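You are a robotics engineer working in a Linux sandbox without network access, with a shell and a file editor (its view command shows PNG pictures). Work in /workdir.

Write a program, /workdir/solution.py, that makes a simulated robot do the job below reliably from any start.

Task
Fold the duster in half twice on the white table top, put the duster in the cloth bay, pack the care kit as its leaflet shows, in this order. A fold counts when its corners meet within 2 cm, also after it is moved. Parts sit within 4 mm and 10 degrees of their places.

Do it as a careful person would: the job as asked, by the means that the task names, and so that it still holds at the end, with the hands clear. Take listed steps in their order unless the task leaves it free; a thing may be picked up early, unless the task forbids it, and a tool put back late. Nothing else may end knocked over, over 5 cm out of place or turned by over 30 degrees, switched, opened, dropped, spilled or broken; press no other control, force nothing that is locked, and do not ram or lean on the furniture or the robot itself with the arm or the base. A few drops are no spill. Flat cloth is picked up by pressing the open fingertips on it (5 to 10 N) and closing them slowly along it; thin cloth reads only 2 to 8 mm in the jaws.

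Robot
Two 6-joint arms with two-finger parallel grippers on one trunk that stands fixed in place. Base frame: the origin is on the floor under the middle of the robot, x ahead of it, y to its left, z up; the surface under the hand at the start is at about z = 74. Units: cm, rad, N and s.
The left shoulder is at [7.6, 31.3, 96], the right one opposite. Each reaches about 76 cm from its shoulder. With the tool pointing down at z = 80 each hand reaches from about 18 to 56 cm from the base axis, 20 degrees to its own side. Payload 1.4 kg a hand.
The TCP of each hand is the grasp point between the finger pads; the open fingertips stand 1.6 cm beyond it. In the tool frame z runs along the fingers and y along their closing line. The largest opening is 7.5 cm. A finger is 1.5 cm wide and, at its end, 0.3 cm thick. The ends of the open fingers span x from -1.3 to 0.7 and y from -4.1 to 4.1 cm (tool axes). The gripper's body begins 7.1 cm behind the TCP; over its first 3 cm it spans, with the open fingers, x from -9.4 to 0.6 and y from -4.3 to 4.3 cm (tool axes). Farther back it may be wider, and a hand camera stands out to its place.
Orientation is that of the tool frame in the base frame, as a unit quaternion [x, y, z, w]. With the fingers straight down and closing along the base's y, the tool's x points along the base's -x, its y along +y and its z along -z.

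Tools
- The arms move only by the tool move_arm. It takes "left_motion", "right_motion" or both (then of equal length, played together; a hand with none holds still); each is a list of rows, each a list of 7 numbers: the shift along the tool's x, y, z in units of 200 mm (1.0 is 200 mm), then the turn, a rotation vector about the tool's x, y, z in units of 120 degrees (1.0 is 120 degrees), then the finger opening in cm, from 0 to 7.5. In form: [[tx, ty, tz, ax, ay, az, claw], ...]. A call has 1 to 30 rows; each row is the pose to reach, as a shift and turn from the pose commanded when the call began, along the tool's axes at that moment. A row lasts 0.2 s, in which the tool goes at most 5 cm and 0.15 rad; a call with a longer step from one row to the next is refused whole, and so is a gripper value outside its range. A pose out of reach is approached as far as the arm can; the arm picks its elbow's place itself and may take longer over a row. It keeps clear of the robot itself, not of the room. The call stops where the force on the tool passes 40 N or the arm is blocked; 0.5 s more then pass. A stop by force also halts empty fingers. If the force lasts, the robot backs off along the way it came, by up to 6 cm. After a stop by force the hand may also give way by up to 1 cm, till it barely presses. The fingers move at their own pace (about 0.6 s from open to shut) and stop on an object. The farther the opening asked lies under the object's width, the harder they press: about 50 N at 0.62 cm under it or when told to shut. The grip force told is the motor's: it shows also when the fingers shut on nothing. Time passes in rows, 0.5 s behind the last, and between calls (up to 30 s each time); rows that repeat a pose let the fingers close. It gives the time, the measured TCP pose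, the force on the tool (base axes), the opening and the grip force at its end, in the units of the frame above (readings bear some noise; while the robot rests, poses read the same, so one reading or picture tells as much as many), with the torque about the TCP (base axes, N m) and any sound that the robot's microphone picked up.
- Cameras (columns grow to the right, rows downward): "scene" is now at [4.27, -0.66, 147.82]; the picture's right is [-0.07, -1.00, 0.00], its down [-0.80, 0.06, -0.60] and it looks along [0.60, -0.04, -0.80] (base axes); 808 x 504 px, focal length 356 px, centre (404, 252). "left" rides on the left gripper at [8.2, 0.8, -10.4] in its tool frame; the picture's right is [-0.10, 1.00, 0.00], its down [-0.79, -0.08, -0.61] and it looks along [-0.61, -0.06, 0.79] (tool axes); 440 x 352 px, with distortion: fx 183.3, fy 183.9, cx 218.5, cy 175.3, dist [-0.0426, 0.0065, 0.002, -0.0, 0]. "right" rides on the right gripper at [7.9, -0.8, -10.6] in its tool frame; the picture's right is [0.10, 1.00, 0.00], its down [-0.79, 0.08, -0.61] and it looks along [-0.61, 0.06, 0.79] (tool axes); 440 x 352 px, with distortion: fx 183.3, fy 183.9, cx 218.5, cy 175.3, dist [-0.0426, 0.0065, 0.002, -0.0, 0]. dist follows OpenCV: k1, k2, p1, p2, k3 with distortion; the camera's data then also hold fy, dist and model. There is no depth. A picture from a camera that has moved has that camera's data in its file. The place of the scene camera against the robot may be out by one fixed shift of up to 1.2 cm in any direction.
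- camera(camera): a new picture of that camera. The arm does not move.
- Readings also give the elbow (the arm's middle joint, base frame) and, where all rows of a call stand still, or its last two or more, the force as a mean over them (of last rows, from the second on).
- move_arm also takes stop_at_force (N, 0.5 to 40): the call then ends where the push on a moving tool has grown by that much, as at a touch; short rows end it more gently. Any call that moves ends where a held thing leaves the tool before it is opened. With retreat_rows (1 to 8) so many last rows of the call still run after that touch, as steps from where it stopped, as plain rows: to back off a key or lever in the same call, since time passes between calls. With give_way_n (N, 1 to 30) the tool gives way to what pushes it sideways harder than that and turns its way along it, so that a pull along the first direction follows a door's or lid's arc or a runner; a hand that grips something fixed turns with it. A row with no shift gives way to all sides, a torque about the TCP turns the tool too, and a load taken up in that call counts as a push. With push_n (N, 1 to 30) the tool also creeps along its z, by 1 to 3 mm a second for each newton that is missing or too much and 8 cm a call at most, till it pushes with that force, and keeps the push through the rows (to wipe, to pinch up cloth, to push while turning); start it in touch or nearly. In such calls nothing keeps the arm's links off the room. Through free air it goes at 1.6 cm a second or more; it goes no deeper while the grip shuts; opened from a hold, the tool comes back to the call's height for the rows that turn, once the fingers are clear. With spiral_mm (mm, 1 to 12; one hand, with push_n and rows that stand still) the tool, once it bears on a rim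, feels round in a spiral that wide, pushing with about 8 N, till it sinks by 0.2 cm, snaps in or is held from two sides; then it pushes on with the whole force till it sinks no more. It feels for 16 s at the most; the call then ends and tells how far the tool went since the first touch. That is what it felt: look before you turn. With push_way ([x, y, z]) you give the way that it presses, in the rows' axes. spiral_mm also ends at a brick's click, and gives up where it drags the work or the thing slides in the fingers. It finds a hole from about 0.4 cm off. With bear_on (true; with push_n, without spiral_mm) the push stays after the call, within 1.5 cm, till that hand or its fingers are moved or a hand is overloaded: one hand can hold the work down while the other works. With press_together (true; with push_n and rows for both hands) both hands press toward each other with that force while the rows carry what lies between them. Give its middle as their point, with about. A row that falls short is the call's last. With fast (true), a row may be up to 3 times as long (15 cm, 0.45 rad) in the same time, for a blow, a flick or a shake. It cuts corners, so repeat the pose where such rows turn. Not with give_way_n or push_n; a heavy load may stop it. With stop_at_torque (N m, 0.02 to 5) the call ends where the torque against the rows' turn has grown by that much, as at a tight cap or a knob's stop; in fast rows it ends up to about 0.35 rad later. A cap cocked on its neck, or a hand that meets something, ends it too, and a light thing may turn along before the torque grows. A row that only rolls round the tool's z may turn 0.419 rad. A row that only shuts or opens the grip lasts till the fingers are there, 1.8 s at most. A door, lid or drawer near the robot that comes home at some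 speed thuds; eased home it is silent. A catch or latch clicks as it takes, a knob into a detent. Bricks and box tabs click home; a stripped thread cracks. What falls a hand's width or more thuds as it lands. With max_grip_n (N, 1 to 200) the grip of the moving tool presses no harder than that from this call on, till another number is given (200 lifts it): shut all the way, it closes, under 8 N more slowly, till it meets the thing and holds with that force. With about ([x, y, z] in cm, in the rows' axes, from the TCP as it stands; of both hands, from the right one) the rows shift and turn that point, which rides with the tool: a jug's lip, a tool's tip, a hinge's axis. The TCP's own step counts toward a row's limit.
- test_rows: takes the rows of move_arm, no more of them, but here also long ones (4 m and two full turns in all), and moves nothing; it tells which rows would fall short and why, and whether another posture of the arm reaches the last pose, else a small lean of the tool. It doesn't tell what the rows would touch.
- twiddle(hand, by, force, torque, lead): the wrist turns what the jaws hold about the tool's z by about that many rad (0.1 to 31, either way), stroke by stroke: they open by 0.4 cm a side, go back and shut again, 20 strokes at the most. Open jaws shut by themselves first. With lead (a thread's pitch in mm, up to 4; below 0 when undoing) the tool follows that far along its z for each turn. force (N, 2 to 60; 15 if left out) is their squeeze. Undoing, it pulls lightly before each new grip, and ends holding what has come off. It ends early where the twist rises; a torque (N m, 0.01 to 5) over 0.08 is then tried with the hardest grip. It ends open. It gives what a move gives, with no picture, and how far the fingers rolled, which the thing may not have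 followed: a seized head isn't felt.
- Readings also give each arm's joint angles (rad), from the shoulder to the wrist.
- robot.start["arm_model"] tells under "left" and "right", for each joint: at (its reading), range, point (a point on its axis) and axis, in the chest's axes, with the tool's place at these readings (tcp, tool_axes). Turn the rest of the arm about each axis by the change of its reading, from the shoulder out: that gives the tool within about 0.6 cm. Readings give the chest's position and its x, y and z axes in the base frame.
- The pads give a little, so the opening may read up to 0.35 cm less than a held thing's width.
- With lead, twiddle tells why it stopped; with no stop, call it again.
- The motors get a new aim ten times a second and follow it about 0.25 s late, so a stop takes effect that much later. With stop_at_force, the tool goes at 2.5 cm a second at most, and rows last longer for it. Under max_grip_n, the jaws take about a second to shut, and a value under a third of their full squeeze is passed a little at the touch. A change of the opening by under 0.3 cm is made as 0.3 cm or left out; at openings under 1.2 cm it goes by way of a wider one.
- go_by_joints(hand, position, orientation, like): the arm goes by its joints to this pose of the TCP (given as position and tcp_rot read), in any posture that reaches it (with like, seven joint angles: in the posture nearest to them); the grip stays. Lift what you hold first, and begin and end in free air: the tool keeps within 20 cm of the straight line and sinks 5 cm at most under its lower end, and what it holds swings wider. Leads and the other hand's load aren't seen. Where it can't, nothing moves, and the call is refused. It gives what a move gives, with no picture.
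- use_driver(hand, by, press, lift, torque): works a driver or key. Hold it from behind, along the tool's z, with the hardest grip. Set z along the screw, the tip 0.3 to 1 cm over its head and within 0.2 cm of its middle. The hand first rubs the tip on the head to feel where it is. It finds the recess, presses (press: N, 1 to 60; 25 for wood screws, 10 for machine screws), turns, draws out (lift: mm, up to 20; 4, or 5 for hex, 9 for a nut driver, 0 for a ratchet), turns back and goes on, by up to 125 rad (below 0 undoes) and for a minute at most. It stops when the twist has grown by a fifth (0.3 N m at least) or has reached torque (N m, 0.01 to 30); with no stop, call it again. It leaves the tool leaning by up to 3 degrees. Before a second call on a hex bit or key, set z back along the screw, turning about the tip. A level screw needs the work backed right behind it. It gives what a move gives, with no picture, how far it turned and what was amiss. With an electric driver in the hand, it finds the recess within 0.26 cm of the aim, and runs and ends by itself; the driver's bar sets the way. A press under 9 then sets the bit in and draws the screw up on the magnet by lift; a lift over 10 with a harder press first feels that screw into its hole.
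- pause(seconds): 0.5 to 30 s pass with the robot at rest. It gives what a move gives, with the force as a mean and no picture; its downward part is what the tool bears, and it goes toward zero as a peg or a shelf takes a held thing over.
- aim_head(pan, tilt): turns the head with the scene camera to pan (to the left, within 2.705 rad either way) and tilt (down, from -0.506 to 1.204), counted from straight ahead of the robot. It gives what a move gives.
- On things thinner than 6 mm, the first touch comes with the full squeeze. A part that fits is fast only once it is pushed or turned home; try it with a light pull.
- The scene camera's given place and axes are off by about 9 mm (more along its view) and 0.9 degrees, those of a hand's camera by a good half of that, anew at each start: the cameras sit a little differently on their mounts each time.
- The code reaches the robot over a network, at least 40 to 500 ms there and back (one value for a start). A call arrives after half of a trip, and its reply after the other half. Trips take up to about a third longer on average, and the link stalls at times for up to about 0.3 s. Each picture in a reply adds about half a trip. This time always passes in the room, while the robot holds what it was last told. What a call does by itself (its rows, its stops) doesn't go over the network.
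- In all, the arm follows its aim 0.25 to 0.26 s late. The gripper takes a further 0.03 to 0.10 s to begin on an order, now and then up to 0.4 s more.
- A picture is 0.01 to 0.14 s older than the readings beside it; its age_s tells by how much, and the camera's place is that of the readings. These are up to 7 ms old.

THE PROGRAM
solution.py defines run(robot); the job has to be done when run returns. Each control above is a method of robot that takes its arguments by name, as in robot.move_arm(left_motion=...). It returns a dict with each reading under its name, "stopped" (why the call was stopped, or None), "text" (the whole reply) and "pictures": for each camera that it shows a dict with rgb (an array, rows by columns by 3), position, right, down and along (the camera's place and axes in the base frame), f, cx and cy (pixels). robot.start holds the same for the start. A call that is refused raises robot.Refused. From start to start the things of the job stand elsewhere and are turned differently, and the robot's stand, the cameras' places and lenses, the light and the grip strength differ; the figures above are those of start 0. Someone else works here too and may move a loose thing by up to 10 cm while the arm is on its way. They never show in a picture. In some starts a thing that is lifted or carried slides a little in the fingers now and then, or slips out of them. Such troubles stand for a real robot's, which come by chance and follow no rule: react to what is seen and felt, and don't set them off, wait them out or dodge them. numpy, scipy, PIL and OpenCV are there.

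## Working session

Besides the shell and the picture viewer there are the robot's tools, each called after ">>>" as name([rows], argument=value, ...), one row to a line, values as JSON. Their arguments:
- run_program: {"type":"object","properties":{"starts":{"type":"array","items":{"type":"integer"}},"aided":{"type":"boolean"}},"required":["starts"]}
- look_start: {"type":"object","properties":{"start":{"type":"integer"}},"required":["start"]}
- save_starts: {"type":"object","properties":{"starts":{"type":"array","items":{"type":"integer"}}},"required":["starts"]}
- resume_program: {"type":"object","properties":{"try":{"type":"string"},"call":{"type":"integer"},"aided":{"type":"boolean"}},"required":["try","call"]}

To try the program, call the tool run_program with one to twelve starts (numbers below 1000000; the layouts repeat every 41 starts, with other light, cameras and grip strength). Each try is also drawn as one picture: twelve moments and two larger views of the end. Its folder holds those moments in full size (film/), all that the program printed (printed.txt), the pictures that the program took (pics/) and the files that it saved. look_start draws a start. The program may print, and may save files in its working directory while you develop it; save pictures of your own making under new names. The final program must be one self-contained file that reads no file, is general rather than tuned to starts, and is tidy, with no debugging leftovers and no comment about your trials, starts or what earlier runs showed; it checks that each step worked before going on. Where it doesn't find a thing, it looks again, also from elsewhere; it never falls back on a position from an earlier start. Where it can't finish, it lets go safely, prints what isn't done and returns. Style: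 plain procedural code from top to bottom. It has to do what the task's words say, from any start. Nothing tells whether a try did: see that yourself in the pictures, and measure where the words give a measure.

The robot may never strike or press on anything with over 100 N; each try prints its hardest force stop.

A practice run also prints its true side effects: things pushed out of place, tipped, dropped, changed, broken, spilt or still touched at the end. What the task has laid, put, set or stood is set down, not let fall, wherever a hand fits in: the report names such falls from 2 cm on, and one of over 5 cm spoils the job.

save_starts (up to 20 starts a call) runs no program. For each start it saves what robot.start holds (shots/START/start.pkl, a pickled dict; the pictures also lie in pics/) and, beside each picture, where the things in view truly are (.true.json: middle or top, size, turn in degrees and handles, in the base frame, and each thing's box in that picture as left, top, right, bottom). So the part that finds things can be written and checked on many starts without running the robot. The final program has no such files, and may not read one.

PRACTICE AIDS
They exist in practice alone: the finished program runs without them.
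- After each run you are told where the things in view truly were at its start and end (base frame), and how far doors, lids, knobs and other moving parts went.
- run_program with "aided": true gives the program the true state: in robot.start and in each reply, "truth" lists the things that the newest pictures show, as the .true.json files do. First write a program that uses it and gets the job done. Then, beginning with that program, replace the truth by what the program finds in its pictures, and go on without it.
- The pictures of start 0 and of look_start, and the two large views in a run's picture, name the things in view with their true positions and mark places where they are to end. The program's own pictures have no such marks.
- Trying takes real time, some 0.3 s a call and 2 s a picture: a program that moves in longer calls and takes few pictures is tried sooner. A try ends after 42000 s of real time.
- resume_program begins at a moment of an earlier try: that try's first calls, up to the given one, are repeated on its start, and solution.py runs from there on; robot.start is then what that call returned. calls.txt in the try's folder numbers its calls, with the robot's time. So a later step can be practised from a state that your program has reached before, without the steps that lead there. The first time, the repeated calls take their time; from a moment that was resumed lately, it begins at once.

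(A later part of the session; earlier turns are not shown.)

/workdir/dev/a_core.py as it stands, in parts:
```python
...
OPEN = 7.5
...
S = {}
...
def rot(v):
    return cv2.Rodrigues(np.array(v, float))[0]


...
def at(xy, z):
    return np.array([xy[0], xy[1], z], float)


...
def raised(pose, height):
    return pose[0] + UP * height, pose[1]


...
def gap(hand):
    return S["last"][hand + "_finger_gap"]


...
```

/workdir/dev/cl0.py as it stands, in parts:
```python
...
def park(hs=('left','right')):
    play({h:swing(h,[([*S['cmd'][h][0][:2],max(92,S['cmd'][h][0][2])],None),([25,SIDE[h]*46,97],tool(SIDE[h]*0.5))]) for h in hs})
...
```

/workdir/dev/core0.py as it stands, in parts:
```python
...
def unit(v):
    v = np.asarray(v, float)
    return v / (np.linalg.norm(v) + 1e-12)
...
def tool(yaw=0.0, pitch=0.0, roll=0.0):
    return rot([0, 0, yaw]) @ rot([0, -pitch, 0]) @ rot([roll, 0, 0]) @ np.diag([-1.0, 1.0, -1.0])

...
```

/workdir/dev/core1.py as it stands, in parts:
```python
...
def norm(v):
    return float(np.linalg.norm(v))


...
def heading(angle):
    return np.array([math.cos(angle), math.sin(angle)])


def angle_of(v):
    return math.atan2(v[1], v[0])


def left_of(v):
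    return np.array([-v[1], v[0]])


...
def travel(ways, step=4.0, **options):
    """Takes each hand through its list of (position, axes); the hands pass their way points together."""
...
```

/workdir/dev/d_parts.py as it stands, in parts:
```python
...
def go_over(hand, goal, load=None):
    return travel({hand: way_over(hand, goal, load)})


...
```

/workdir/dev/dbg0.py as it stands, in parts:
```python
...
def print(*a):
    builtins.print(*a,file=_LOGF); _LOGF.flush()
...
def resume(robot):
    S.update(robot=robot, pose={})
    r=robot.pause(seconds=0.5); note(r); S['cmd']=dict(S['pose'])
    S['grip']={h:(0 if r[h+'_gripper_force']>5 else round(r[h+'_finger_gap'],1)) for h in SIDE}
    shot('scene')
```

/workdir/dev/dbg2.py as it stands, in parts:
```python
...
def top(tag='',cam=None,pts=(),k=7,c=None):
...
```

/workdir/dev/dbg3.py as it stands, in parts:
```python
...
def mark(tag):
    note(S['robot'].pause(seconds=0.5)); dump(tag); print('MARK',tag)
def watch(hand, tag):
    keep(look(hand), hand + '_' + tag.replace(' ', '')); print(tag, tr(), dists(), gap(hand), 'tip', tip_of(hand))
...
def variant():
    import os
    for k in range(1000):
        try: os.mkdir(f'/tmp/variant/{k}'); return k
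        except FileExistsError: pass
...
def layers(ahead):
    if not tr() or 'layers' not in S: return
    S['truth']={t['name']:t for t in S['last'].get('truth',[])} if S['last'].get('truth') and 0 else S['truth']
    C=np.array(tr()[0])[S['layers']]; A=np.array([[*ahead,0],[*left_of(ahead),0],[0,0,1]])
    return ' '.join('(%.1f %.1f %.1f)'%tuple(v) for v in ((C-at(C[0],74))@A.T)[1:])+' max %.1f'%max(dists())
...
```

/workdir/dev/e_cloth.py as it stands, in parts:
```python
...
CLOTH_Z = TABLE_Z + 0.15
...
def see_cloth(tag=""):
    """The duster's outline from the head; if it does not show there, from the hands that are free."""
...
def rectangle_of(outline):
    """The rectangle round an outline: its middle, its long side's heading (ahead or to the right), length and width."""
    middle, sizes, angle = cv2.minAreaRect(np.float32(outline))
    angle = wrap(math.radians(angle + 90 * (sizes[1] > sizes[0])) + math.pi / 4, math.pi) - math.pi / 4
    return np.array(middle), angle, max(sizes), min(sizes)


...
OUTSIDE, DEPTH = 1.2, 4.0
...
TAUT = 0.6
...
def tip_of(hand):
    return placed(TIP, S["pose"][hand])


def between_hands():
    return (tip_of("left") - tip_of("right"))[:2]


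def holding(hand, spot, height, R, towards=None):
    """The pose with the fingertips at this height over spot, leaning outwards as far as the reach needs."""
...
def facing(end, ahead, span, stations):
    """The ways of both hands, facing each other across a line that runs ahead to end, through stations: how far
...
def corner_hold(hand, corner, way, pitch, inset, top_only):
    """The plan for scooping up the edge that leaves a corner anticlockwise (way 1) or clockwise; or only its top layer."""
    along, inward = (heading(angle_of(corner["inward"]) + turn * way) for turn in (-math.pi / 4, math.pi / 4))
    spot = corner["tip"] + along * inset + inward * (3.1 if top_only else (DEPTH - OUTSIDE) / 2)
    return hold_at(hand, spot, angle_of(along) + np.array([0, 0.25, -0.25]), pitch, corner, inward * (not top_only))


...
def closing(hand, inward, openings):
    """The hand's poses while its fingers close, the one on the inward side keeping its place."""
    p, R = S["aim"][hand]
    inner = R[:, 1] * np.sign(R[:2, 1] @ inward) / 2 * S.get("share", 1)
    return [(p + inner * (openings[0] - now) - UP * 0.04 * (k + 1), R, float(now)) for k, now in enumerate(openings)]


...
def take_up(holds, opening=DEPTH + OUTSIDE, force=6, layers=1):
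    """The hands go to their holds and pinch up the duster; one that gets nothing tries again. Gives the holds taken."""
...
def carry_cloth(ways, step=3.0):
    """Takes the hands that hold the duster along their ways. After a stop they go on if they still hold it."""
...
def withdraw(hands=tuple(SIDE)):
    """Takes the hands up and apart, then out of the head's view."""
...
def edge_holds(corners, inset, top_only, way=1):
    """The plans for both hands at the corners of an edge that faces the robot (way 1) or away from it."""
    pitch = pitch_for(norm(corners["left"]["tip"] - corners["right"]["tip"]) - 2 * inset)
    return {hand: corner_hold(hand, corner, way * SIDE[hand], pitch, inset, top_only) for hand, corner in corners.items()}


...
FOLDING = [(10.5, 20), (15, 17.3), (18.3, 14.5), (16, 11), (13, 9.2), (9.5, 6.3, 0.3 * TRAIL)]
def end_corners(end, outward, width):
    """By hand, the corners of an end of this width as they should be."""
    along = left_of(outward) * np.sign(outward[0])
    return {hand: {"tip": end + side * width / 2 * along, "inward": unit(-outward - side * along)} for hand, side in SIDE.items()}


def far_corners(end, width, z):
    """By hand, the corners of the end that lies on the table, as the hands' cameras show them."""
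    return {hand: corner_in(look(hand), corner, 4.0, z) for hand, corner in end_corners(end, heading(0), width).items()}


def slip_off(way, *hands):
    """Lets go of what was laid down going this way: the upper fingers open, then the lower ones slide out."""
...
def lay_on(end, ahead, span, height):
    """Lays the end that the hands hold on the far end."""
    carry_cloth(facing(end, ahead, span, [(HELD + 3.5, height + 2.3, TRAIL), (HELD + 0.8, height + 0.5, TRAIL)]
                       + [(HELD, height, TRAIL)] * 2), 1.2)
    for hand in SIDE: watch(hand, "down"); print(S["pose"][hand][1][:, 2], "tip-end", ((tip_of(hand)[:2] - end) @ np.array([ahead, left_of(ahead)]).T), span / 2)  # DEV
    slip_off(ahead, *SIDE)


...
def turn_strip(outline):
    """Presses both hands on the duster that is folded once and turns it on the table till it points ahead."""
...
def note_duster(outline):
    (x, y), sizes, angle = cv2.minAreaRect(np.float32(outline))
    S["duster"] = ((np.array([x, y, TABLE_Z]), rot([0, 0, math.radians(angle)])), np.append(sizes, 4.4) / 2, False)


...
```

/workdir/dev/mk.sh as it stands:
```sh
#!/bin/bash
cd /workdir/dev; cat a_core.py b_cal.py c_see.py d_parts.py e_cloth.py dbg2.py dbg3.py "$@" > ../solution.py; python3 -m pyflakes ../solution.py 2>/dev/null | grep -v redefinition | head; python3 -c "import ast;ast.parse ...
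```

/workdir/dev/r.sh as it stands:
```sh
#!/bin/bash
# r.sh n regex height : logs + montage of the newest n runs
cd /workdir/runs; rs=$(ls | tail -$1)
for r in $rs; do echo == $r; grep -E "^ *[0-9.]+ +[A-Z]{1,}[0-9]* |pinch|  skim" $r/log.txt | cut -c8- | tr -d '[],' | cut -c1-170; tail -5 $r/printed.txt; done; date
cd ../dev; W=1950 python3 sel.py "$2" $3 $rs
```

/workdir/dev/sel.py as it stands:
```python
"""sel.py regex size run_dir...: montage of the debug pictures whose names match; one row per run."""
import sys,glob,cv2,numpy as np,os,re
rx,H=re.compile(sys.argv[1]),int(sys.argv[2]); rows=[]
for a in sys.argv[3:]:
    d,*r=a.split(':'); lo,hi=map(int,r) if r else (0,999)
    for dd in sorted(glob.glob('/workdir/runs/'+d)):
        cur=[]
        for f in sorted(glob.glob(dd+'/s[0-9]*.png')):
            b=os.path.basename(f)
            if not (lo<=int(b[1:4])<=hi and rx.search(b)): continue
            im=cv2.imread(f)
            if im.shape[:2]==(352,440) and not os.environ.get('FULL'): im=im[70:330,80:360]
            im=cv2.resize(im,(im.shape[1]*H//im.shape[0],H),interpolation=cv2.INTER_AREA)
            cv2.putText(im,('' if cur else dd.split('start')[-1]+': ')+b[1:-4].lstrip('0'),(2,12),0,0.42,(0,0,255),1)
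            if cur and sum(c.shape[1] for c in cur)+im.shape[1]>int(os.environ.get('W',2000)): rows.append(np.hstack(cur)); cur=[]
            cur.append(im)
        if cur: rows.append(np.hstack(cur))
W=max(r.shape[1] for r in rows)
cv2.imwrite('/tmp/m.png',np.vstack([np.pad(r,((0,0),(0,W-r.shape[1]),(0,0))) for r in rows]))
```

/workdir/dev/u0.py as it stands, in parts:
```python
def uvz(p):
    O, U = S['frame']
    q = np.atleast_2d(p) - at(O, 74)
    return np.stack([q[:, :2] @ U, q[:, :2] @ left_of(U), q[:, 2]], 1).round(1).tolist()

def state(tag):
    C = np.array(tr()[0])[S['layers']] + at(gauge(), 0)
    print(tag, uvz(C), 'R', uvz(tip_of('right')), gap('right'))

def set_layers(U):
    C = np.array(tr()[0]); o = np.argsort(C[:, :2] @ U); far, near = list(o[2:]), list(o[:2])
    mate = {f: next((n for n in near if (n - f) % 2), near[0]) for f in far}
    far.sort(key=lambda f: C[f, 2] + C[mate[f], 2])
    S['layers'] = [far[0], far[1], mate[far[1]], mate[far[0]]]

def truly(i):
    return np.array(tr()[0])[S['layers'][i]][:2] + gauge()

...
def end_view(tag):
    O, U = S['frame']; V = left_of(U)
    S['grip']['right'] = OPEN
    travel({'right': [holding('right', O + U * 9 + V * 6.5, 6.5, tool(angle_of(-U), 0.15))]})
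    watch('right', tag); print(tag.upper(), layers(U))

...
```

```bash
cd /workdir/dev; sed -i 's/ \* S.get("share", 1)/ * S.get("share", 0)/' e_cloth.py
cat > n10.py <<'EOF'

def run(robot):
    global DEPTH, HELD
    v = variant() % 4; print('variant', v)
    resume(robot, '082_start7', 'half34'); S['share'] = 0
    outline = see_cloth('loop'); note_duster(outline)
    turn_strip(outline); withdraw()
    outline = see_cloth('loop'); note_duster(outline)
    mark('strip')
    middle, angle, length, width = rectangle_of(outline)
    U = heading(angle); V = left_of(U); O = middle - V * width / 2
    S['frame'] = (O, U); set_layers(U); state('START')
    inset, DEPTH, HELD = [(2.1, 2.4, 1.3), (2.8, 2.4, 1.3), (1.4, 2.4, 1.3), (2.1, 1.9, 1.3)][v]
    holds = edge_holds(end_corners(middle - heading(angle) * length / 2, -heading(angle), width), inset, False)
    holds = take_up(holds, DEPTH + OUTSIDE, layers=2)
    span, here = norm(between_hands()) + TAUT / 2, (tip_of("left") + tip_of("right"))[:2] / 2
    carry_cloth(facing(here, heading(angle), span, [(-3.5, 6)]), 2.0)
    watch('left', 'got'); state('GOT'); watch('right', 'got'); print('GAPS', gap('left'), gap('right'), span)
    end = np.array([max(43.0, S["table"][0] - 18), S["zone"][1]])
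    carry_cloth(facing(here, heading(angle), span, [(-4, 13)]), 2.0)
    carry_cloth(facing(end, heading(0), span, [(7, 21)] + FOLDING), 1.5)
    far = far_corners(end, width, CLOTH_Z + 0.2); state('FAR')
    ahead = -left_of(unit(far["left"]["tip"] - far["right"]["tip"]))
    end = far["left"]["tip"] - left_of(ahead) * (span / 2 + inset) + 0.4 * ahead
    lay_on(end, ahead, span, 1.3); state('DOWN')
    watch('left', 'released'); print('RELEASED', layers(ahead)); watch('right', 'released')
    withdraw(); top('end'); print('END', layers(ahead))
EOF
./mk.sh u0.py n10.py; rm -rf /tmp/variant; mkdir -p /tmp/variant
```

```text
(no output)
```

>>> resume_program(try="082_start7", call=421, aided=true)

```text
start 7: the program ran to its end; ended at 567 s after 43 calls; force stops 0; side effects: none; picture: runs/118_start7/film.png
truly, at the start (base frame, cm): duster middle [38.2, -7.2, 76.0], its own corners [[35.4, -12.6, 74.1], [43.7, -16.1, 74.1], [33.9, -11.5, 77.5], [33.6, 4.1, 74.1]], 21% lying open; white table top top [46.0, -7.0, 74.0], turned -90.0 degrees; cloth bay top [39.5, -39.5, 74.4], turned -90.0 degrees; worktop oil bottle middle [22.2, 23.3, 79.6], turned 63.0 degrees; green beeswax tin middle [23.9, 35.4, 76.3], turned 66.0 degrees; touch up pot middle [40.4, 30.3, 76.9], turned -177.0 degrees; cork block middle [49.1, 24.3, 77.7], turned 154.0 degrees; brown filler stick middle [41.5, 24.4, 77.0], turned 149.0 degrees; white filler stick middle [53.2, 8.3, 77.0], turned -5.0 degrees; black filler stick middle [36.1, 15.5, 77.0], turned 90.0 degrees; yellow filler stick middle [22.9, 12.4, 77.0], turned -117.0 degrees; care kit caddy middle [33.1, -39.5, 75.7], turned -90.0 degrees; care kit leaflet middle [66.0, -35.8, 87.3], turned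 -98.0 degrees
truly, at the end (base frame, cm): duster middle [40.6, -3.1, 74.6], its own corners [[32.6, -11.5, 74.3], [48.8, 5.2, 74.6], [49.0, 4.9, 74.6], [47.6, 3.3, 75.1]], 32% lying open; white table top top [46.0, -7.0, 74.0], turned -90.0 degrees; cloth bay top [42.8, -47.4, 74.4], turned -93.0 degrees; worktop oil bottle middle [35.8, 39.2, 79.6], turned 126.0 degrees; green beeswax tin middle [23.9, 35.4, 76.3], turned 66.0 degrees; touch up pot middle [40.4, 30.3, 76.9], turned -177.0 degrees; cork block middle [51.1, 28.6, 75.3], turned 156.0 degrees; brown filler stick middle [41.5, 24.4, 77.0], turned 149.0 degrees; white filler stick middle [45.7, 37.2, 77.0], turned -79.0 degrees; black filler stick middle [27.8, 45.4, 77.0], turned 126.0 degrees; yellow filler stick middle [31.9, 27.1, 77.0], turned -95.0 degrees; care kit caddy middle [36.4, -47.1, 75.7], turned -93.0 degrees; folded shorts middle [31.0, 73.8, 76.4], turned -89.0 degrees; folded shorts middle [30.4, 72.9, 74.8], turned -91.0 degrees
```

>>> resume_program(try="082_start7", call=421, aided=true)

```text
start 7: the program ran to its end; ended at 564 s after 44 calls; force stops 0; side effects: none; picture: runs/119_start7/film.png
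truly, at the start (base frame, cm): duster middle [38.2, -7.2, 76.0], its own corners [[35.4, -12.6, 74.1], [43.7, -16.1, 74.1], [33.9, -11.5, 77.5], [33.6, 4.1, 74.1]], 21% lying open; white table top top [46.0, -7.0, 74.0], turned -90.0 degrees; cloth bay top [39.5, -39.5, 74.4], turned -90.0 degrees; worktop oil bottle middle [22.2, 23.3, 79.6], turned 63.0 degrees; green beeswax tin middle [23.9, 35.4, 76.3], turned 66.0 degrees; touch up pot middle [40.4, 30.3, 76.9], turned -177.0 degrees; cork block middle [49.1, 24.3, 77.7], turned 154.0 degrees; brown filler stick middle [41.5, 24.4, 77.0], turned 149.0 degrees; white filler stick middle [53.2, 8.3, 77.0], turned -5.0 degrees; black filler stick middle [36.1, 15.5, 77.0], turned 90.0 degrees; yellow filler stick middle [22.9, 12.4, 77.0], turned -117.0 degrees; care kit caddy middle [33.1, -39.5, 75.7], turned -90.0 degrees; care kit leaflet middle [66.0, -35.8, 87.3], turned -98.0 degrees
truly, at the end (base frame, cm): duster middle [38.8, -5.2, 74.6], its own corners [[37.2, 0.7, 74.4], [45.6, 1.6, 74.5], [45.3, 1.5, 74.5], [46.1, 1.0, 74.4]], 26% lying open; white table top top [46.0, -7.0, 74.0], turned -90.0 degrees; cloth bay top [42.8, -47.4, 74.4], turned -93.0 degrees; worktop oil bottle middle [35.8, 39.2, 79.6], turned 126.0 degrees; green beeswax tin middle [23.9, 35.4, 76.3], turned 66.0 degrees; touch up pot middle [40.4, 30.3, 76.9], turned -177.0 degrees; cork block middle [51.1, 28.6, 75.3], turned 156.0 degrees; brown filler stick middle [41.5, 24.4, 77.0], turned 149.0 degrees; white filler stick middle [45.7, 37.2, 77.0], turned -79.0 degrees; black filler stick middle [27.8, 45.4, 77.0], turned 126.0 degrees; yellow filler stick middle [31.9, 27.1, 77.0], turned -95.0 degrees; care kit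 caddy middle [36.4, -47.1, 75.7], turned -93.0 degrees; folded shorts middle [31.0, 73.8, 76.4], turned -89.0 degrees; folded shorts middle [30.4, 72.9, 74.8], turned -91.0 degrees
```

```bash
cd /workdir/dev; ./r.sh 2 'got|down|released|end' 270
```

```text
== 118_start7
MARK strip
START 13.0 14.9 0.7 13.4 14.9 0.8 -14.2 15.0 0.2 -14.2 14.8 0.3 R -4.6 -43.6 23.3 0.0
   pinch left 31.03  4.27 down  0.19 -0.15 -0.01 got  0.46 -0.41  0.03 gap 0.17 33.5 (3 array(0.7 1.4))
   pinch right 26.88 -5.14 down 0.28 0.28 0.14 got 1.22 0.63 0.44 gap 0.17 6.7 (3 array( 4.5 13. ))
GOT 12.4 14.9 0.7 12.8 14.9 0.8 -15.3 13.6 2.3 -11.2 14.1 7.3 R -11.3 0.9 5.7 0.17
GAPS 0.17 0.17 12.476332028412083
FAR 1.3 18.0 0.9 1.2 18.1 0.8 -17.8 -1.7 0.1 -10.4 13.5 7.9 R -7.2 0.5 6.2 0.17
DOWN 3.5 18.7 0.6 3.3 18.8 0.6 -6.7 -1.7 0.5 1.6 17.3 3.0 R 8.9 4.8 4.3 1.98
RELEASED (-0.2 0.3 0.6) (-16.5 -16.3 0.3) (-1.4 -1.6 1.1) max 23.3
END (-0.2 0.3 0.6) (-16.5 -16.3 0.3) (-1.4 -1.6 1.1) max 23.3
== 119_start7
MARK strip
START 13.0 14.9 0.7 13.4 14.9 0.8 -14.2 15.0 0.2 -14.2 14.8 0.3 R -4.6 -43.6 23.3 0.0
   PLAY stopped in row 8 (left hand): the held thing left the tool; the commanded pose is now the measured one 
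   pinch left 30.79  3.62 down  0.14 -0.1  -0.04 got  1.15 -1.27  0.09 gap 0.17 41.1 (3 array(-0.6  3.4))
   pinch right 27.12 -4.48 down 0.25 0.33 0.12 got 1.84 1.78 0.47 gap 0.2 50.3 (3 array( 2.8 10.4))
GOT 13.1 14.3 0.7 13.5 14.2 0.8 -15.2 12.5 1.0 -9.9 13.4 7.5 R -9.9 3.8 5.9 0.2
GAPS 0.17 0.2 8.015081242465124
FAR 1.0 14.3 0.6 1.4 14.4 0.7 -15.8 7.8 0.1 -10.3 12.3 7.8 R -7.4 2.9 6.6 0.2
DOWN 1.1 14.4 0.4 1.4 14.6 0.3 -6.0 11.2 0.4 1.6 13.6 2.7 R 7.6 5.6 5.1 1.98
RELEASED (0.3 0.1 0.5) (-8.1 -1.0 0.4) (0.8 -0.5 0.4) max 8.9
END (0.3 0.1 0.5) (-8.1 -1.0 0.4) (0.8 -0.5 0.4) max 8.9
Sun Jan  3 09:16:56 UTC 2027
```

```bash
cd /workdir/runs; for r in 11[3-7]*; do echo == $r; grep -E "^ *[0-9.]+ +[A-Z]{1,}[0-9]* |pinch" $r/log.txt | cut -c8- | tr -d '[],' | cut -c1-150; done; cd ../dev; W=1950 python3 sel.py 'a2|a3|a4|down|side' 255 114_start7 117_start7 115_start7
```

```text
== 113_start7
   pinch right 32.57  7.08 down -0.37 -0.78  0.14 got 0.64 1.13 0.18 gap 0.17 60.0 (0 array(12.5  0.2))
GOT 14.4 14.4 0.7 14.8 14.4 0.8 -14.1 14.2 0.4 -14.0 14.4 0.4 R -12.0 1.8 1.7 L -55.8 -11.9 24.4 7.46 0.17
A3 13.9 14.7 0.7 14.3 14.7 0.8 10.3 12.0 0.2 11.2 11.6 0.2 R 7.7 2.2 7.2 L -55.8 -11.9 24.4 7.46 0.17
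DOWN 14.3 14.5 0.6 14.8 14.5 0.7 11.5 14.3 0.3 12.3 12.8 0.3 R 12.8 2.0 1.4 L -55.3 -12.1 24.4 7.46 0.17
R (0.5 0.0 0.7) (-2.8 -0.5 0.4) (-2.0 -1.6 0.3) max 3.3
SIDE (0.5 0.0 0.7) (-2.8 -0.5 0.4) (-2.0 -1.6 0.3) max 3.3
PINNED 15.8 14.3 0.6 16.3 14.3 0.7 13.3 13.7 0.5 13.8 12.8 0.3 R 13.6 5.1 6.2 L 2.0 8.6 0.9 6.96 7.49
S 16.2 14.3 0.6 16.5 14.5 0.7 13.3 13.9 0.5 14.0 13.0 0.4 R 16.6 1.1 4.0 L 2.0 8.6 0.9 6.96 0.0
S 17.3 15.2 0.6 17.3 14.9 0.4 13.2 14.9 0.3 13.9 13.7 0.3 R 16.0 15.0 4.1 L 2.0 8.6 0.9 6.96 0.0
SIDE2 (0.0 -0.3 0.4) (-4.3 -0.4 0.4) (-3.4 -1.5 0.3) max 4.3
END (0.0 -0.3 0.4) (-4.3 -0.4 0.4) (-3.4 -1.5 0.3) max 4.3
== 114_start7
   pinch right 32.57  7.18 down -0.38 -0.79  0.12 got 0.42 0.77 0.16 gap 0.17 54.2 (0 array(12.7  0.4))
GOT 14.4 14.4 0.7 14.8 14.4 0.8 -14.0 14.2 0.3 -13.9 14.4 0.4 R -11.5 1.9 1.6 0.17
A1 14.3 14.4 0.7 14.8 14.5 0.8 -12.2 9.9 1.9 -11.7 9.0 3.1 R -3.3 1.9 7.2 0.17
A2 14.3 14.5 0.7 14.8 14.5 0.7 -5.9 11.2 3.7 -5.1 10.2 4.0 R 2.8 1.9 7.2 0.17
A3 14.3 14.6 0.7 14.7 14.6 0.7 -1.6 10.8 3.1 -0.6 10.1 3.8 R 7.9 2.0 5.4 0.17
A4 14.3 14.6 0.6 14.8 14.6 0.7 2.3 10.9 2.8 3.2 10.2 2.8 R 11.6 2.0 3.0 0.17
DOWN 14.4 14.4 0.6 14.9 14.4 0.7 5.0 12.0 4.2 5.8 11.3 3.9 R 12.9 2.2 1.6 0.17
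SIDE (0.6 0.1 0.2) (-1.0 0.6 0.6) (-0.9 0.9 0.5) max 1.8
== 115_start7
   pinch right 33.77  7.03 down -0.37 -0.77  0.12 got 0.45 0.69 0.23 gap 0.17 45.6 (0 array(11.4  0.5))
GOT 14.4 14.4 0.7 14.9 14.4 0.8 -14.1 14.2 0.5 -13.9 14.4 0.5 R -12.4 4.3 1.9 0.17
A1 13.9 15.0 0.7 14.4 15.1 0.8 -10.0 12.1 5.0 -9.4 10.7 5.3 R -3.2 3.1 7.2 0.17
A2 13.8 15.1 0.7 14.3 15.2 0.8 4.4 9.9 0.3 5.0 9.6 0.2 R 2.8 3.1 7.1 0.17
A3 13.7 15.1 0.7 14.3 15.3 0.8 8.0 11.6 0.2 8.6 11.6 0.2 R 8.0 3.3 5.4 0.17
A4 13.5 15.6 0.6 14.1 15.7 0.8 9.3 12.6 0.3 9.5 12.6 0.3 R 11.8 3.2 2.9 0.17
DOWN 14.4 14.4 0.6 15.0 14.5 0.8 10.6 12.1 0.3 10.0 12.0 0.3 R 13.0 3.0 1.4 0.17
SIDE (0.6 0.1 0.7) (-3.8 -2.1 0.3) (-4.4 -2.3 0.3) max 5.6
== 116_start7
   pinch right 33.27  7.06 down -0.4  -0.76  0.11 got 0.54 0.79 0.48 gap 0.17 50.8 (0 array(12.   0.6))
GOT 14.4 14.4 0.7 14.8 14.4 0.8 -14.1 14.0 0.3 -13.9 14.4 0.4 R -12.4 3.5 2.0 0.17
A1 14.1 14.8 0.7 14.6 14.8 0.8 -5.5 13.0 1.7 -5.6 12.8 1.7 R -3.3 2.6 6.2 0.17
A2 14.1 14.9 0.7 14.5 14.9 0.8 3.6 11.5 0.2 2.7 12.0 0.2 R 2.7 2.6 6.2 0.17
A3 13.9 15.2 0.6 14.4 15.3 0.8 6.8 12.3 0.3 5.1 12.0 0.3 R 7.8 2.9 4.9 0.17
A4 13.8 15.7 0.6 14.3 15.7 0.7 10.2 13.4 0.3 8.2 11.8 0.2 R 11.7 2.8 2.9 0.17
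DOWN 14.3 14.5 0.6 14.8 14.6 0.7 10.5 12.8 0.3 8.7 10.8 0.2 R 12.9 2.5 1.6 0.17
SIDE (0.5 0.1 0.7) (-3.9 -1.6 0.3) (-5.6 -3.7 0.3) max 7.2
== 117_start7
   pinch right 33.27  7.06 down -0.36 -0.79  0.11 got 0.5  0.84 0.18 gap 0.17 60.2 (0 array(11.8  0.3))
GOT 14.4 14.4 0.7 14.9 14.4 0.8 -14.4 14.9 0.5 -14.1 14.4 1.0 R -12.5 3.5 1.6 0.17
A1 13.9 14.7 0.7 14.4 14.8 0.8 -11.9 9.0 1.0 -10.8 7.5 3.6 R -3.3 2.5 8.3 0.17
A2 13.9 14.7 0.6 14.4 14.8 0.7 -4.2 10.5 0.9 -3.7 9.8 3.4 R 2.7 2.6 8.2 0.17
A3 13.9 14.7 0.7 14.4 14.8 0.7 -1.5 10.0 2.5 -0.0 9.0 3.5 R 7.8 2.6 6.2 0.17
A4 13.9 14.7 0.7 14.4 14.8 0.7 2.0 10.1 3.2 3.6 8.7 2.8 R 11.6 2.7 3.0 0.17
DOWN 14.4 14.4 0.6 14.9 14.5 0.7 3.5 10.7 2.4 5.7 8.8 3.9 R 12.9 2.7 1.6 0.17
SIDE (0.5 0.1 0.7) (-10.8 -3.7 2.4) (-8.8 -5.6 3.6) max 12.0
```

View /tmp/m.png

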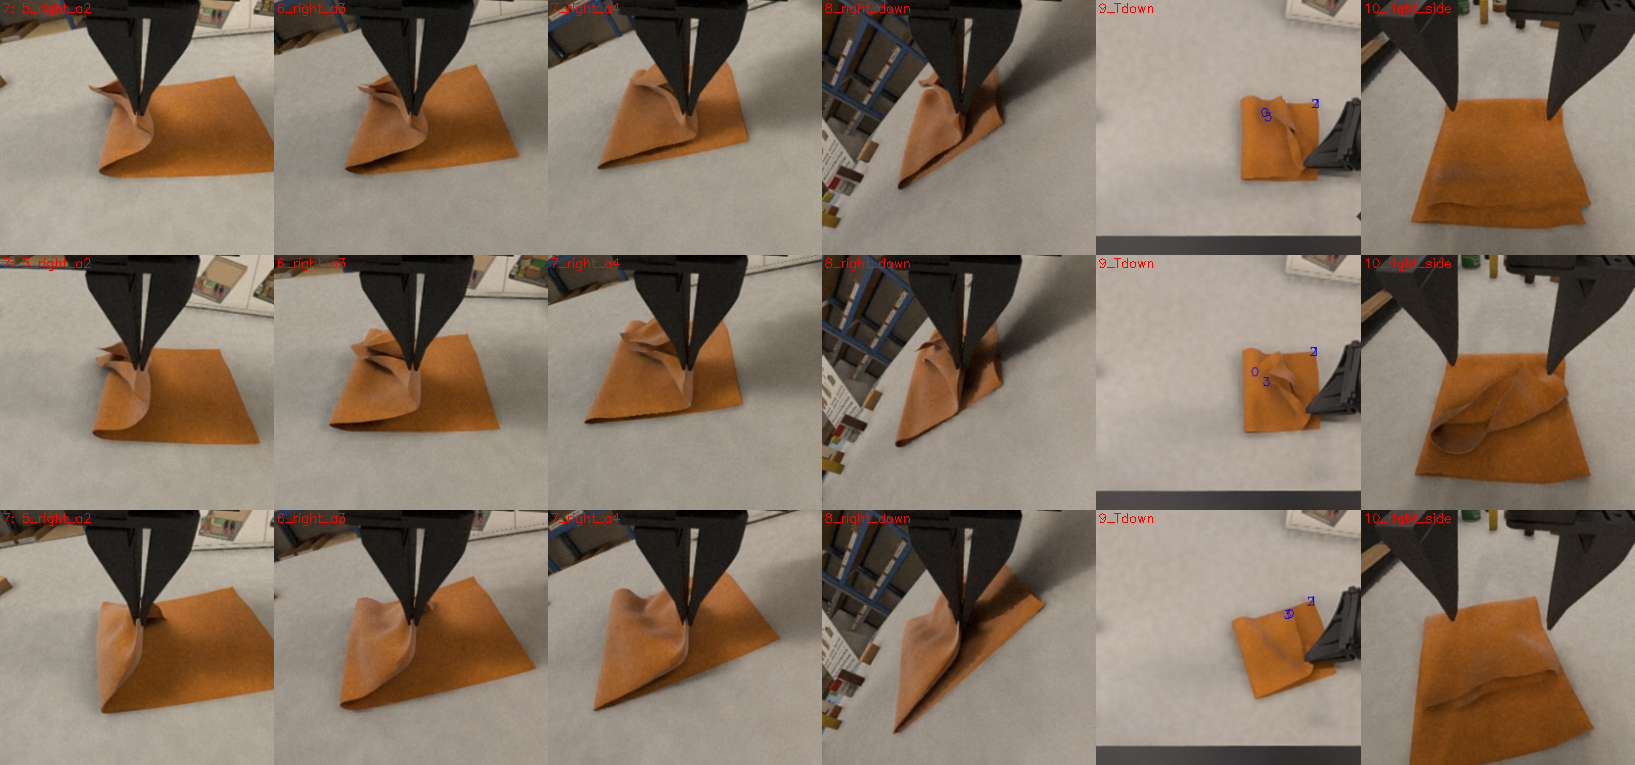

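```bash
cd /workdir/dev; cat > n11.py <<'EOF'

def sweep(hand, a, b, R, opening, height):
    S['grip'][hand] = opening
    go_over(hand, holding(hand, a, 5.0, R))
    travel({hand: [holding(hand, a, height + 0.3, R)] * 3}, 1.5)
    lag = np.clip(S['aim'][hand][0][2] - S['pose'][hand][0][2], -1, 1)
    for k in (1, 2, 3):
        travel({hand: [holding(hand, a + (b - a) * k / 3, height + lag, R)]}, 1.0)
        watch('right', 's%d' % k); state('S%d' % k); print('   skim', uvz(tip_of(hand)), S['last'][hand + '_ft_force'])
    travel({hand: [raised(S['aim'][hand], 4.0)]}, 2.0)

def run(robot):
    global DEPTH
    v = variant() % 4; print('variant', v)
    resume(robot, '082_start7', 'half34'); S['share'] = 0
    outline = see_cloth('loop'); note_duster(outline)
    middle, angle, length, width = rectangle_of(outline)
    U = heading(angle); V = left_of(U); O = middle - V * width / 2
    S['frame'] = (O, U); set_layers(U); print(O, U)
    K = {'tip': O - U * length / 2, 'inward': unit(U + V)}
    inset, high, tilts, DEPTH, who = [(2.0, 7, (0, 0, 0, 0.1, 0.3), 2.4, 'right'), (2.0, 7, (0, 0, 0, 0.1, 0.3), 2.4, 'left'),
                                      (1.6, 6, (0, 0, 0, 0.1, 0.3), 2.4, 'right'), (1.6, 6, (0, 0, 0, 0.1, 0.3), 2.4, 'left')][v]
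    hold = corner_hold('right', K, -1, 0.15, inset, False)
    hold = take_up({'right': hold}, DEPTH + OUTSIDE, layers=2)['right']
    watch('right', 'got')
    U = unit(truly(0) - truly(3)); V = left_of(U); O = truly(0) - 14.4 * U - 14.4 * V; S['frame'] = (O, U); state('GOT')
    def pose(u, v_, z, trail, yaw=0.0):
        return holding('right', O + U * u + V * v_, z, rot([0, 0, yaw]) @ rot(at(V * trail, 0)) @ tool(angle_of(V), 0.15))
    carry_cloth({'right': [pose(u, inset, z, t) for (u, z), t in zip([(-9, 0.75 * high), (-3, high), (3, high), (8, 0.75 * high), (12, 2.6)], tilts)]}, 1.2)
    watch('right', 'a4'); state('A4')
    O = truly(0) - 14.4 * U - 14.4 * V; S['frame'] = (O, U)
    carry_cloth({'right': [pose(13.8, inset, 1.1, 0.55 if who == 'right' else 0.8)] * 2}, 1.2)
    watch('right', 'down'); state('DOWN')
    if who == 'left':
        sweep('left', O - 2 * U + 9.5 * V, O + 11.5 * U + 13 * V, tool(angle_of(U) + 0.3, 0.6), 0.0, 1.3)
        travel({'left': [holding('left', O + 10 * V, 9, tool(angle_of(U) + 0.3, 0.6))]}); park('left')
    slip_off(U, 'right')
    if who == 'right':
        watch('right', 'released'); state('REL')
        sweep('right', O - 1.5 * U + 8 * V, O + 15 * U + 8 * V, tool(angle_of(-U), -0.2), OPEN, 1.3)
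    end_view('side')
    withdraw(); top('end')
EOF
./mk.sh u0.py n11.py; rm -rf /tmp/variant; mkdir -p /tmp/variant
```

```text
(no output)
```

>>> resume_program(try="082_start7", call=421, aided=true)

```text
start 7: the program ran to its end; ended at 542 s after 34 calls; force stops 0; side effects: none; picture: runs/120_start7/film.png
truly, at the start (base frame, cm): duster middle [38.2, -7.2, 76.0], its own corners [[35.4, -12.6, 74.1], [43.7, -16.1, 74.1], [33.9, -11.5, 77.5], [33.6, 4.1, 74.1]], 21% lying open; white table top top [46.0, -7.0, 74.0], turned -90.0 degrees; cloth bay top [39.5, -39.5, 74.4], turned -90.0 degrees; worktop oil bottle middle [22.2, 23.3, 79.6], turned 63.0 degrees; green beeswax tin middle [23.9, 35.4, 76.3], turned 66.0 degrees; touch up pot middle [40.4, 30.3, 76.9], turned -177.0 degrees; cork block middle [49.1, 24.3, 77.7], turned 154.0 degrees; brown filler stick middle [41.5, 24.4, 77.0], turned 149.0 degrees; white filler stick middle [53.2, 8.3, 77.0], turned -5.0 degrees; black filler stick middle [36.1, 15.5, 77.0], turned 90.0 degrees; yellow filler stick middle [22.9, 12.4, 77.0], turned -117.0 degrees; care kit caddy middle [33.1, -39.5, 75.7], turned -90.0 degrees; care kit leaflet middle [66.0, -35.8, 87.3], turned -98.0 degrees
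truly, at the end (base frame, cm): duster middle [35.5, -25.1, 74.4], its own corners [[42.2, -31.3, 74.6], [41.9, -32.5, 74.3], [41.8, -32.0, 74.4], [42.6, -31.1, 74.7]], 27% lying open; white table top top [46.0, -7.0, 74.0], turned -90.0 degrees; cloth bay top [42.8, -47.4, 74.4], turned -93.0 degrees; worktop oil bottle middle [35.8, 39.2, 79.6], turned 126.0 degrees; green beeswax tin middle [23.9, 35.4, 76.3], turned 66.0 degrees; touch up pot middle [40.4, 30.3, 76.9], turned -177.0 degrees; cork block middle [51.1, 28.6, 75.3], turned 156.0 degrees; brown filler stick middle [41.5, 24.4, 77.0], turned 149.0 degrees; white filler stick middle [45.7, 37.2, 77.0], turned -79.0 degrees; black filler stick middle [27.8, 45.4, 77.0], turned 126.0 degrees; yellow filler stick middle [31.9, 27.1, 77.0], turned -95.0 degrees; care kit caddy middle [36.4, -47.1, 75.7], turned -93.0 degrees; folded shorts middle [31.0, 73.8, 76.4], turned -89.0 degrees; folded shorts middle [30.4, 72.9, 74.8], turned -91.0 degrees
```

>>> resume_program(try="082_start7", call=421, aided=true)

```text
start 7: the program ran to its end; ended at 553 s after 35 calls; force stops 0; side effects: none; picture: runs/121_start7/film.png
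truly, at the start (base frame, cm): duster middle [38.2, -7.2, 76.0], its own corners [[35.4, -12.6, 74.1], [43.7, -16.1, 74.1], [33.9, -11.5, 77.5], [33.6, 4.1, 74.1]], 21% lying open; white table top top [46.0, -7.0, 74.0], turned -90.0 degrees; cloth bay top [39.5, -39.5, 74.4], turned -90.0 degrees; worktop oil bottle middle [22.2, 23.3, 79.6], turned 63.0 degrees; green beeswax tin middle [23.9, 35.4, 76.3], turned 66.0 degrees; touch up pot middle [40.4, 30.3, 76.9], turned -177.0 degrees; cork block middle [49.1, 24.3, 77.7], turned 154.0 degrees; brown filler stick middle [41.5, 24.4, 77.0], turned 149.0 degrees; white filler stick middle [53.2, 8.3, 77.0], turned -5.0 degrees; black filler stick middle [36.1, 15.5, 77.0], turned 90.0 degrees; yellow filler stick middle [22.9, 12.4, 77.0], turned -117.0 degrees; care kit caddy middle [33.1, -39.5, 75.7], turned -90.0 degrees; care kit leaflet middle [66.0, -35.8, 87.3], turned -98.0 degrees
truly, at the end (base frame, cm): duster middle [37.6, -16.7, 74.5], its own corners [[44.2, -17.2, 75.4], [39.3, -26.8, 74.7], [39.2, -26.5, 74.6], [43.3, -18.7, 77.3]], 26% lying open; white table top top [46.0, -7.0, 74.0], turned -90.0 degrees; cloth bay top [42.8, -47.4, 74.4], turned -93.0 degrees; worktop oil bottle middle [35.8, 39.2, 79.6], turned 126.0 degrees; green beeswax tin middle [23.9, 35.4, 76.3], turned 66.0 degrees; touch up pot middle [40.4, 30.3, 76.9], turned -177.0 degrees; cork block middle [51.1, 28.6, 75.3], turned 156.0 degrees; brown filler stick middle [41.5, 24.4, 77.0], turned 149.0 degrees; white filler stick middle [45.7, 37.2, 77.0], turned -79.0 degrees; black filler stick middle [27.8, 45.4, 77.0], turned 126.0 degrees; yellow filler stick middle [31.9, 27.1, 77.0], turned -95.0 degrees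; care kit caddy middle [36.4, -47.1, 75.7], turned -93.0 degrees; folded shorts middle [31.0, 73.8, 76.4], turned -89.0 degrees; folded shorts middle [30.4, 72.9, 74.8], turned -91.0 degrees
```

>>> resume_program(try="082_start7", call=421, aided=true)

```text
start 7: the program ran to its end; ended at 537 s after 33 calls; force stops 0; side effects: none; picture: runs/122_start7/film.png
truly, at the start (base frame, cm): duster middle [38.2, -7.2, 76.0], its own corners [[35.4, -12.6, 74.1], [43.7, -16.1, 74.1], [33.9, -11.5, 77.5], [33.6, 4.1, 74.1]], 21% lying open; white table top top [46.0, -7.0, 74.0], turned -90.0 degrees; cloth bay top [39.5, -39.5, 74.4], turned -90.0 degrees; worktop oil bottle middle [22.2, 23.3, 79.6], turned 63.0 degrees; green beeswax tin middle [23.9, 35.4, 76.3], turned 66.0 degrees; touch up pot middle [40.4, 30.3, 76.9], turned -177.0 degrees; cork block middle [49.1, 24.3, 77.7], turned 154.0 degrees; brown filler stick middle [41.5, 24.4, 77.0], turned 149.0 degrees; white filler stick middle [53.2, 8.3, 77.0], turned -5.0 degrees; black filler stick middle [36.1, 15.5, 77.0], turned 90.0 degrees; yellow filler stick middle [22.9, 12.4, 77.0], turned -117.0 degrees; care kit caddy middle [33.1, -39.5, 75.7], turned -90.0 degrees; care kit leaflet middle [66.0, -35.8, 87.3], turned -98.0 degrees
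truly, at the end (base frame, cm): duster middle [35.9, -25.2, 74.4], its own corners [[41.7, -31.6, 75.3], [42.6, -32.7, 74.4], [42.5, -32.1, 74.4], [41.5, -30.1, 75.7]], 27% lying open; white table top top [46.0, -7.0, 74.0], turned -90.0 degrees; cloth bay top [42.8, -47.4, 74.4], turned -93.0 degrees; worktop oil bottle middle [35.8, 39.2, 79.6], turned 126.0 degrees; green beeswax tin middle [23.9, 35.4, 76.3], turned 66.0 degrees; touch up pot middle [40.4, 30.3, 76.9], turned -177.0 degrees; cork block middle [51.1, 28.6, 75.3], turned 156.0 degrees; brown filler stick middle [41.5, 24.4, 77.0], turned 149.0 degrees; white filler stick middle [45.7, 37.2, 77.0], turned -79.0 degrees; black filler stick middle [27.8, 45.4, 77.0], turned 126.0 degrees; yellow filler stick middle [31.9, 27.1, 77.0], turned -95.0 degrees; care kit caddy middle [36.4, -47.1, 75.7], turned -93.0 degrees; folded shorts middle [31.0, 73.8, 76.4], turned -89.0 degrees; folded shorts middle [30.4, 72.9, 74.8], turned -91.0 degrees
```

>>> resume_program(try="082_start7", call=421, aided=true)

```text
start 7: the program ran to its end; ended at 548 s after 35 calls; force stops 0; side effects: none; picture: runs/123_start7/film.png
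truly, at the start (base frame, cm): duster middle [38.2, -7.2, 76.0], its own corners [[35.4, -12.6, 74.1], [43.7, -16.1, 74.1], [33.9, -11.5, 77.5], [33.6, 4.1, 74.1]], 21% lying open; white table top top [46.0, -7.0, 74.0], turned -90.0 degrees; cloth bay top [39.5, -39.5, 74.4], turned -90.0 degrees; worktop oil bottle middle [22.2, 23.3, 79.6], turned 63.0 degrees; green beeswax tin middle [23.9, 35.4, 76.3], turned 66.0 degrees; touch up pot middle [40.4, 30.3, 76.9], turned -177.0 degrees; cork block middle [49.1, 24.3, 77.7], turned 154.0 degrees; brown filler stick middle [41.5, 24.4, 77.0], turned 149.0 degrees; white filler stick middle [53.2, 8.3, 77.0], turned -5.0 degrees; black filler stick middle [36.1, 15.5, 77.0], turned 90.0 degrees; yellow filler stick middle [22.9, 12.4, 77.0], turned -117.0 degrees; care kit caddy middle [33.1, -39.5, 75.7], turned -90.0 degrees; care kit leaflet middle [66.0, -35.8, 87.3], turned -98.0 degrees
truly, at the end (base frame, cm): duster middle [37.3, -16.4, 74.4], its own corners [[39.5, -24.7, 74.6], [39.4, -26.3, 74.5], [39.6, -25.8, 74.5], [40.1, -25.1, 74.7]], 27% lying open; white table top top [46.0, -7.0, 74.0], turned -90.0 degrees; cloth bay top [42.8, -47.4, 74.4], turned -93.0 degrees; worktop oil bottle middle [35.8, 39.2, 79.6], turned 126.0 degrees; green beeswax tin middle [23.9, 35.4, 76.3], turned 66.0 degrees; touch up pot middle [40.4, 30.3, 76.9], turned -177.0 degrees; cork block middle [51.1, 28.6, 75.3], turned 156.0 degrees; brown filler stick middle [41.5, 24.4, 77.0], turned 149.0 degrees; white filler stick middle [45.7, 37.2, 77.0], turned -79.0 degrees; black filler stick middle [27.8, 45.4, 77.0], turned 126.0 degrees; yellow filler stick middle [31.9, 27.1, 77.0], turned -95.0 degrees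; care kit caddy middle [36.4, -47.1, 75.7], turned -93.0 degrees; folded shorts middle [31.0, 73.8, 76.4], turned -89.0 degrees; folded shorts middle [30.4, 72.9, 74.8], turned -91.0 degrees
```

```bash
cd /workdir/dev; ./r.sh 4 'down|_s[123]|side|end' 255
```

```text
== 120_start7
   pinch right 32.77  7.07 down -0.38 -0.81  0.14 got 0.92 1.34 0.32 gap 0.17 59.8 (0 array(12.  0.))
GOT 14.4 14.4 0.7 14.8 14.4 0.8 -14.4 14.1 0.3 -14.0 14.4 0.4 R -12.0 2.0 1.6 0.17
A4 14.0 14.8 0.7 14.5 14.9 0.7 2.0 10.2 2.9 3.3 9.7 2.3 R 11.7 1.9 3.2 0.17
DOWN 14.4 14.4 0.7 14.9 14.5 0.7 4.6 11.7 2.3 5.7 10.9 2.9 R 13.3 2.4 1.9 0.17
REL 14.4 14.5 0.3 14.9 14.6 0.3 13.6 14.7 0.7 13.4 15.0 0.7 R 17.8 1.7 5.3 1.98
S1 16.1 13.9 0.3 16.7 14.1 0.3 15.4 14.2 0.6 15.2 14.6 0.7 R 3.4 7.9 0.8 7.49
   skim 3.4 7.9 0.8 1.5 2.0 -0.9
S2 21.9 13.2 0.3 22.5 13.3 0.3 21.2 13.5 0.6 21.1 13.9 0.7 R 9.0 7.9 0.8 7.49
   skim 9.0 7.9 0.8 1.1 0.2 0.0
S3 27.3 13.0 0.3 27.9 13.1 0.3 26.6 13.3 0.6 26.5 13.7 0.7 R 14.5 7.8 0.8 7.49
   skim 14.5 7.8 0.8 0.0 1.1 0.5
SIDE (0.5 0.1 0.3) (-0.7 0.3 0.6) (-1.0 0.7 0.7) max 1.6
== 121_start7
   pinch right 32.77  7.07 down -0.38 -0.81  0.14 got 0.92 1.34 0.32 gap 0.17 59.8 (0 array(12.  0.))
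GOT 14.4 14.4 0.7 14.8 14.4 0.8 -14.4 14.1 0.3 -14.0 14.4 0.4 R -12.0 2.0 1.6 0.17
A4 14.0 14.8 0.7 14.5 14.9 0.7 2.0 10.2 2.9 3.3 9.7 2.3 R 11.7 1.9 3.2 0.17
DOWN 14.4 14.4 0.7 14.9 14.4 0.7 4.8 11.8 2.5 6.0 10.8 3.2 R 13.4 2.4 1.7 0.17
S1 14.4 14.4 0.6 14.9 14.4 0.7 4.8 11.8 2.5 6.0 10.8 3.2 R 13.4 2.4 1.7 0.17
   skim -2.4 10.4 0.3 -3.8 8.4 8.0
S2 15.3 13.9 0.6 15.7 14.0 0.7 5.4 12.0 2.0 6.3 11.1 2.7 R 13.4 2.4 1.7 0.17
   skim 1.8 12.2 0.3 -2.8 7.5 5.4
S3 20.7 11.3 0.6 21.1 11.4 0.7 10.8 13.6 2.8 11.7 12.9 3.1 R 13.4 2.4 1.7 0.17
   skim 7.8 13.8 0.4 -5.3 8.0 7.4
SIDE (0.3 0.1 0.7) (-9.6 4.3 1.4) (-8.1 3.5 3.3) max 10.8
== 122_start7
   pinch right 32.47  7.09 down -0.34 -0.78  0.13 got 0.35 0.72 0.21 gap 0.17 52.8 (0 array(13.   0.7))
GOT 14.4 14.4 0.7 14.8 14.5 0.8 -14.0 14.4 0.3 -14.0 14.4 0.4 R -11.8 2.0 1.7 0.17
A4 14.2 14.8 0.7 14.6 14.9 0.7 6.3 13.5 5.3 6.0 12.8 3.7 R 11.7 1.7 2.9 0.17
DOWN 14.4 14.5 0.5 14.9 14.6 0.5 13.8 13.6 1.6 12.3 13.2 1.9 R 13.4 1.9 1.6 0.17
REL 14.3 14.5 0.4 14.9 14.6 0.4 13.9 13.7 1.4 12.4 13.2 1.7 R 17.8 1.4 5.1 1.95
S1 16.0 13.9 0.4 16.6 14.0 0.4 15.7 13.0 1.3 14.3 12.6 1.7 R 3.3 8.2 0.8 7.49
   skim 3.3 8.2 0.8 2.4 3.0 -1.0
S2 21.7 13.4 0.4 22.3 13.4 0.4 21.4 12.6 1.3 19.9 12.2 1.7 R 8.9 8.1 0.8 7.49
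   skim 8.9 8.1 0.8 -0.1 -0.1 0.2
S3 27.3 13.2 0.4 27.8 13.3 0.4 26.8 12.4 1.3 25.4 12.1 1.7 R 14.4 8.1 0.7 7.49
   skim 14.4 8.1 0.7 -1.1 -0.8 1.6
SIDE (0.6 0.1 0.4) (-0.5 -0.8 1.3) (-2.0 -1.1 1.7) max 3.1
== 123_start7
   pinch right 32.47  7.09 down -0.38 -0.83  0.11 got 0.45 0.84 0.18 gap 0.17 60.1 (0 array(12.9  0.6))
GOT 14.4 14.4 0.7 14.8 14.4 0.8 -14.0 14.5 0.3 -14.0 14.4 0.4 R -11.7 2.1 1.4 0.17
A4 14.2 14.8 0.6 14.7 14.9 0.7 14.1 13.1 0.5 14.2 13.9 0.5 R 11.7 1.8 2.9 0.17
DOWN 14.4 14.5 0.5 14.9 14.5 0.6 14.3 13.2 0.5 14.4 13.8 0.5 R 13.5 2.0 1.4 0.17
S1 14.4 14.5 0.5 14.9 14.5 0.6 14.3 13.2 0.5 14.4 13.8 0.5 R 13.4 2.0 1.4 0.17
   skim -2.6 10.4 0.3 -3.8 8.0 9.7
S2 14.4 14.5 0.5 14.9 14.5 0.6 14.3 13.2 0.5 14.4 13.8 0.5 R 13.4 2.0 1.4 0.17
   skim -0.6 11.2 0.2 -5.1 11.7 12.9
S3 21.2 10.3 0.5 21.7 10.0 0.5 19.9 9.5 0.5 20.6 10.3 0.5 R 13.4 2.0 1.4 0.17
   skim 16.9 13.6 4.5 1.4 -0.5 0.3
SIDE (0.5 -0.2 0.5) (-1.1 -0.1 0.6) (-0.7 0.5 0.7) max 1.6
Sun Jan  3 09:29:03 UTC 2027
```

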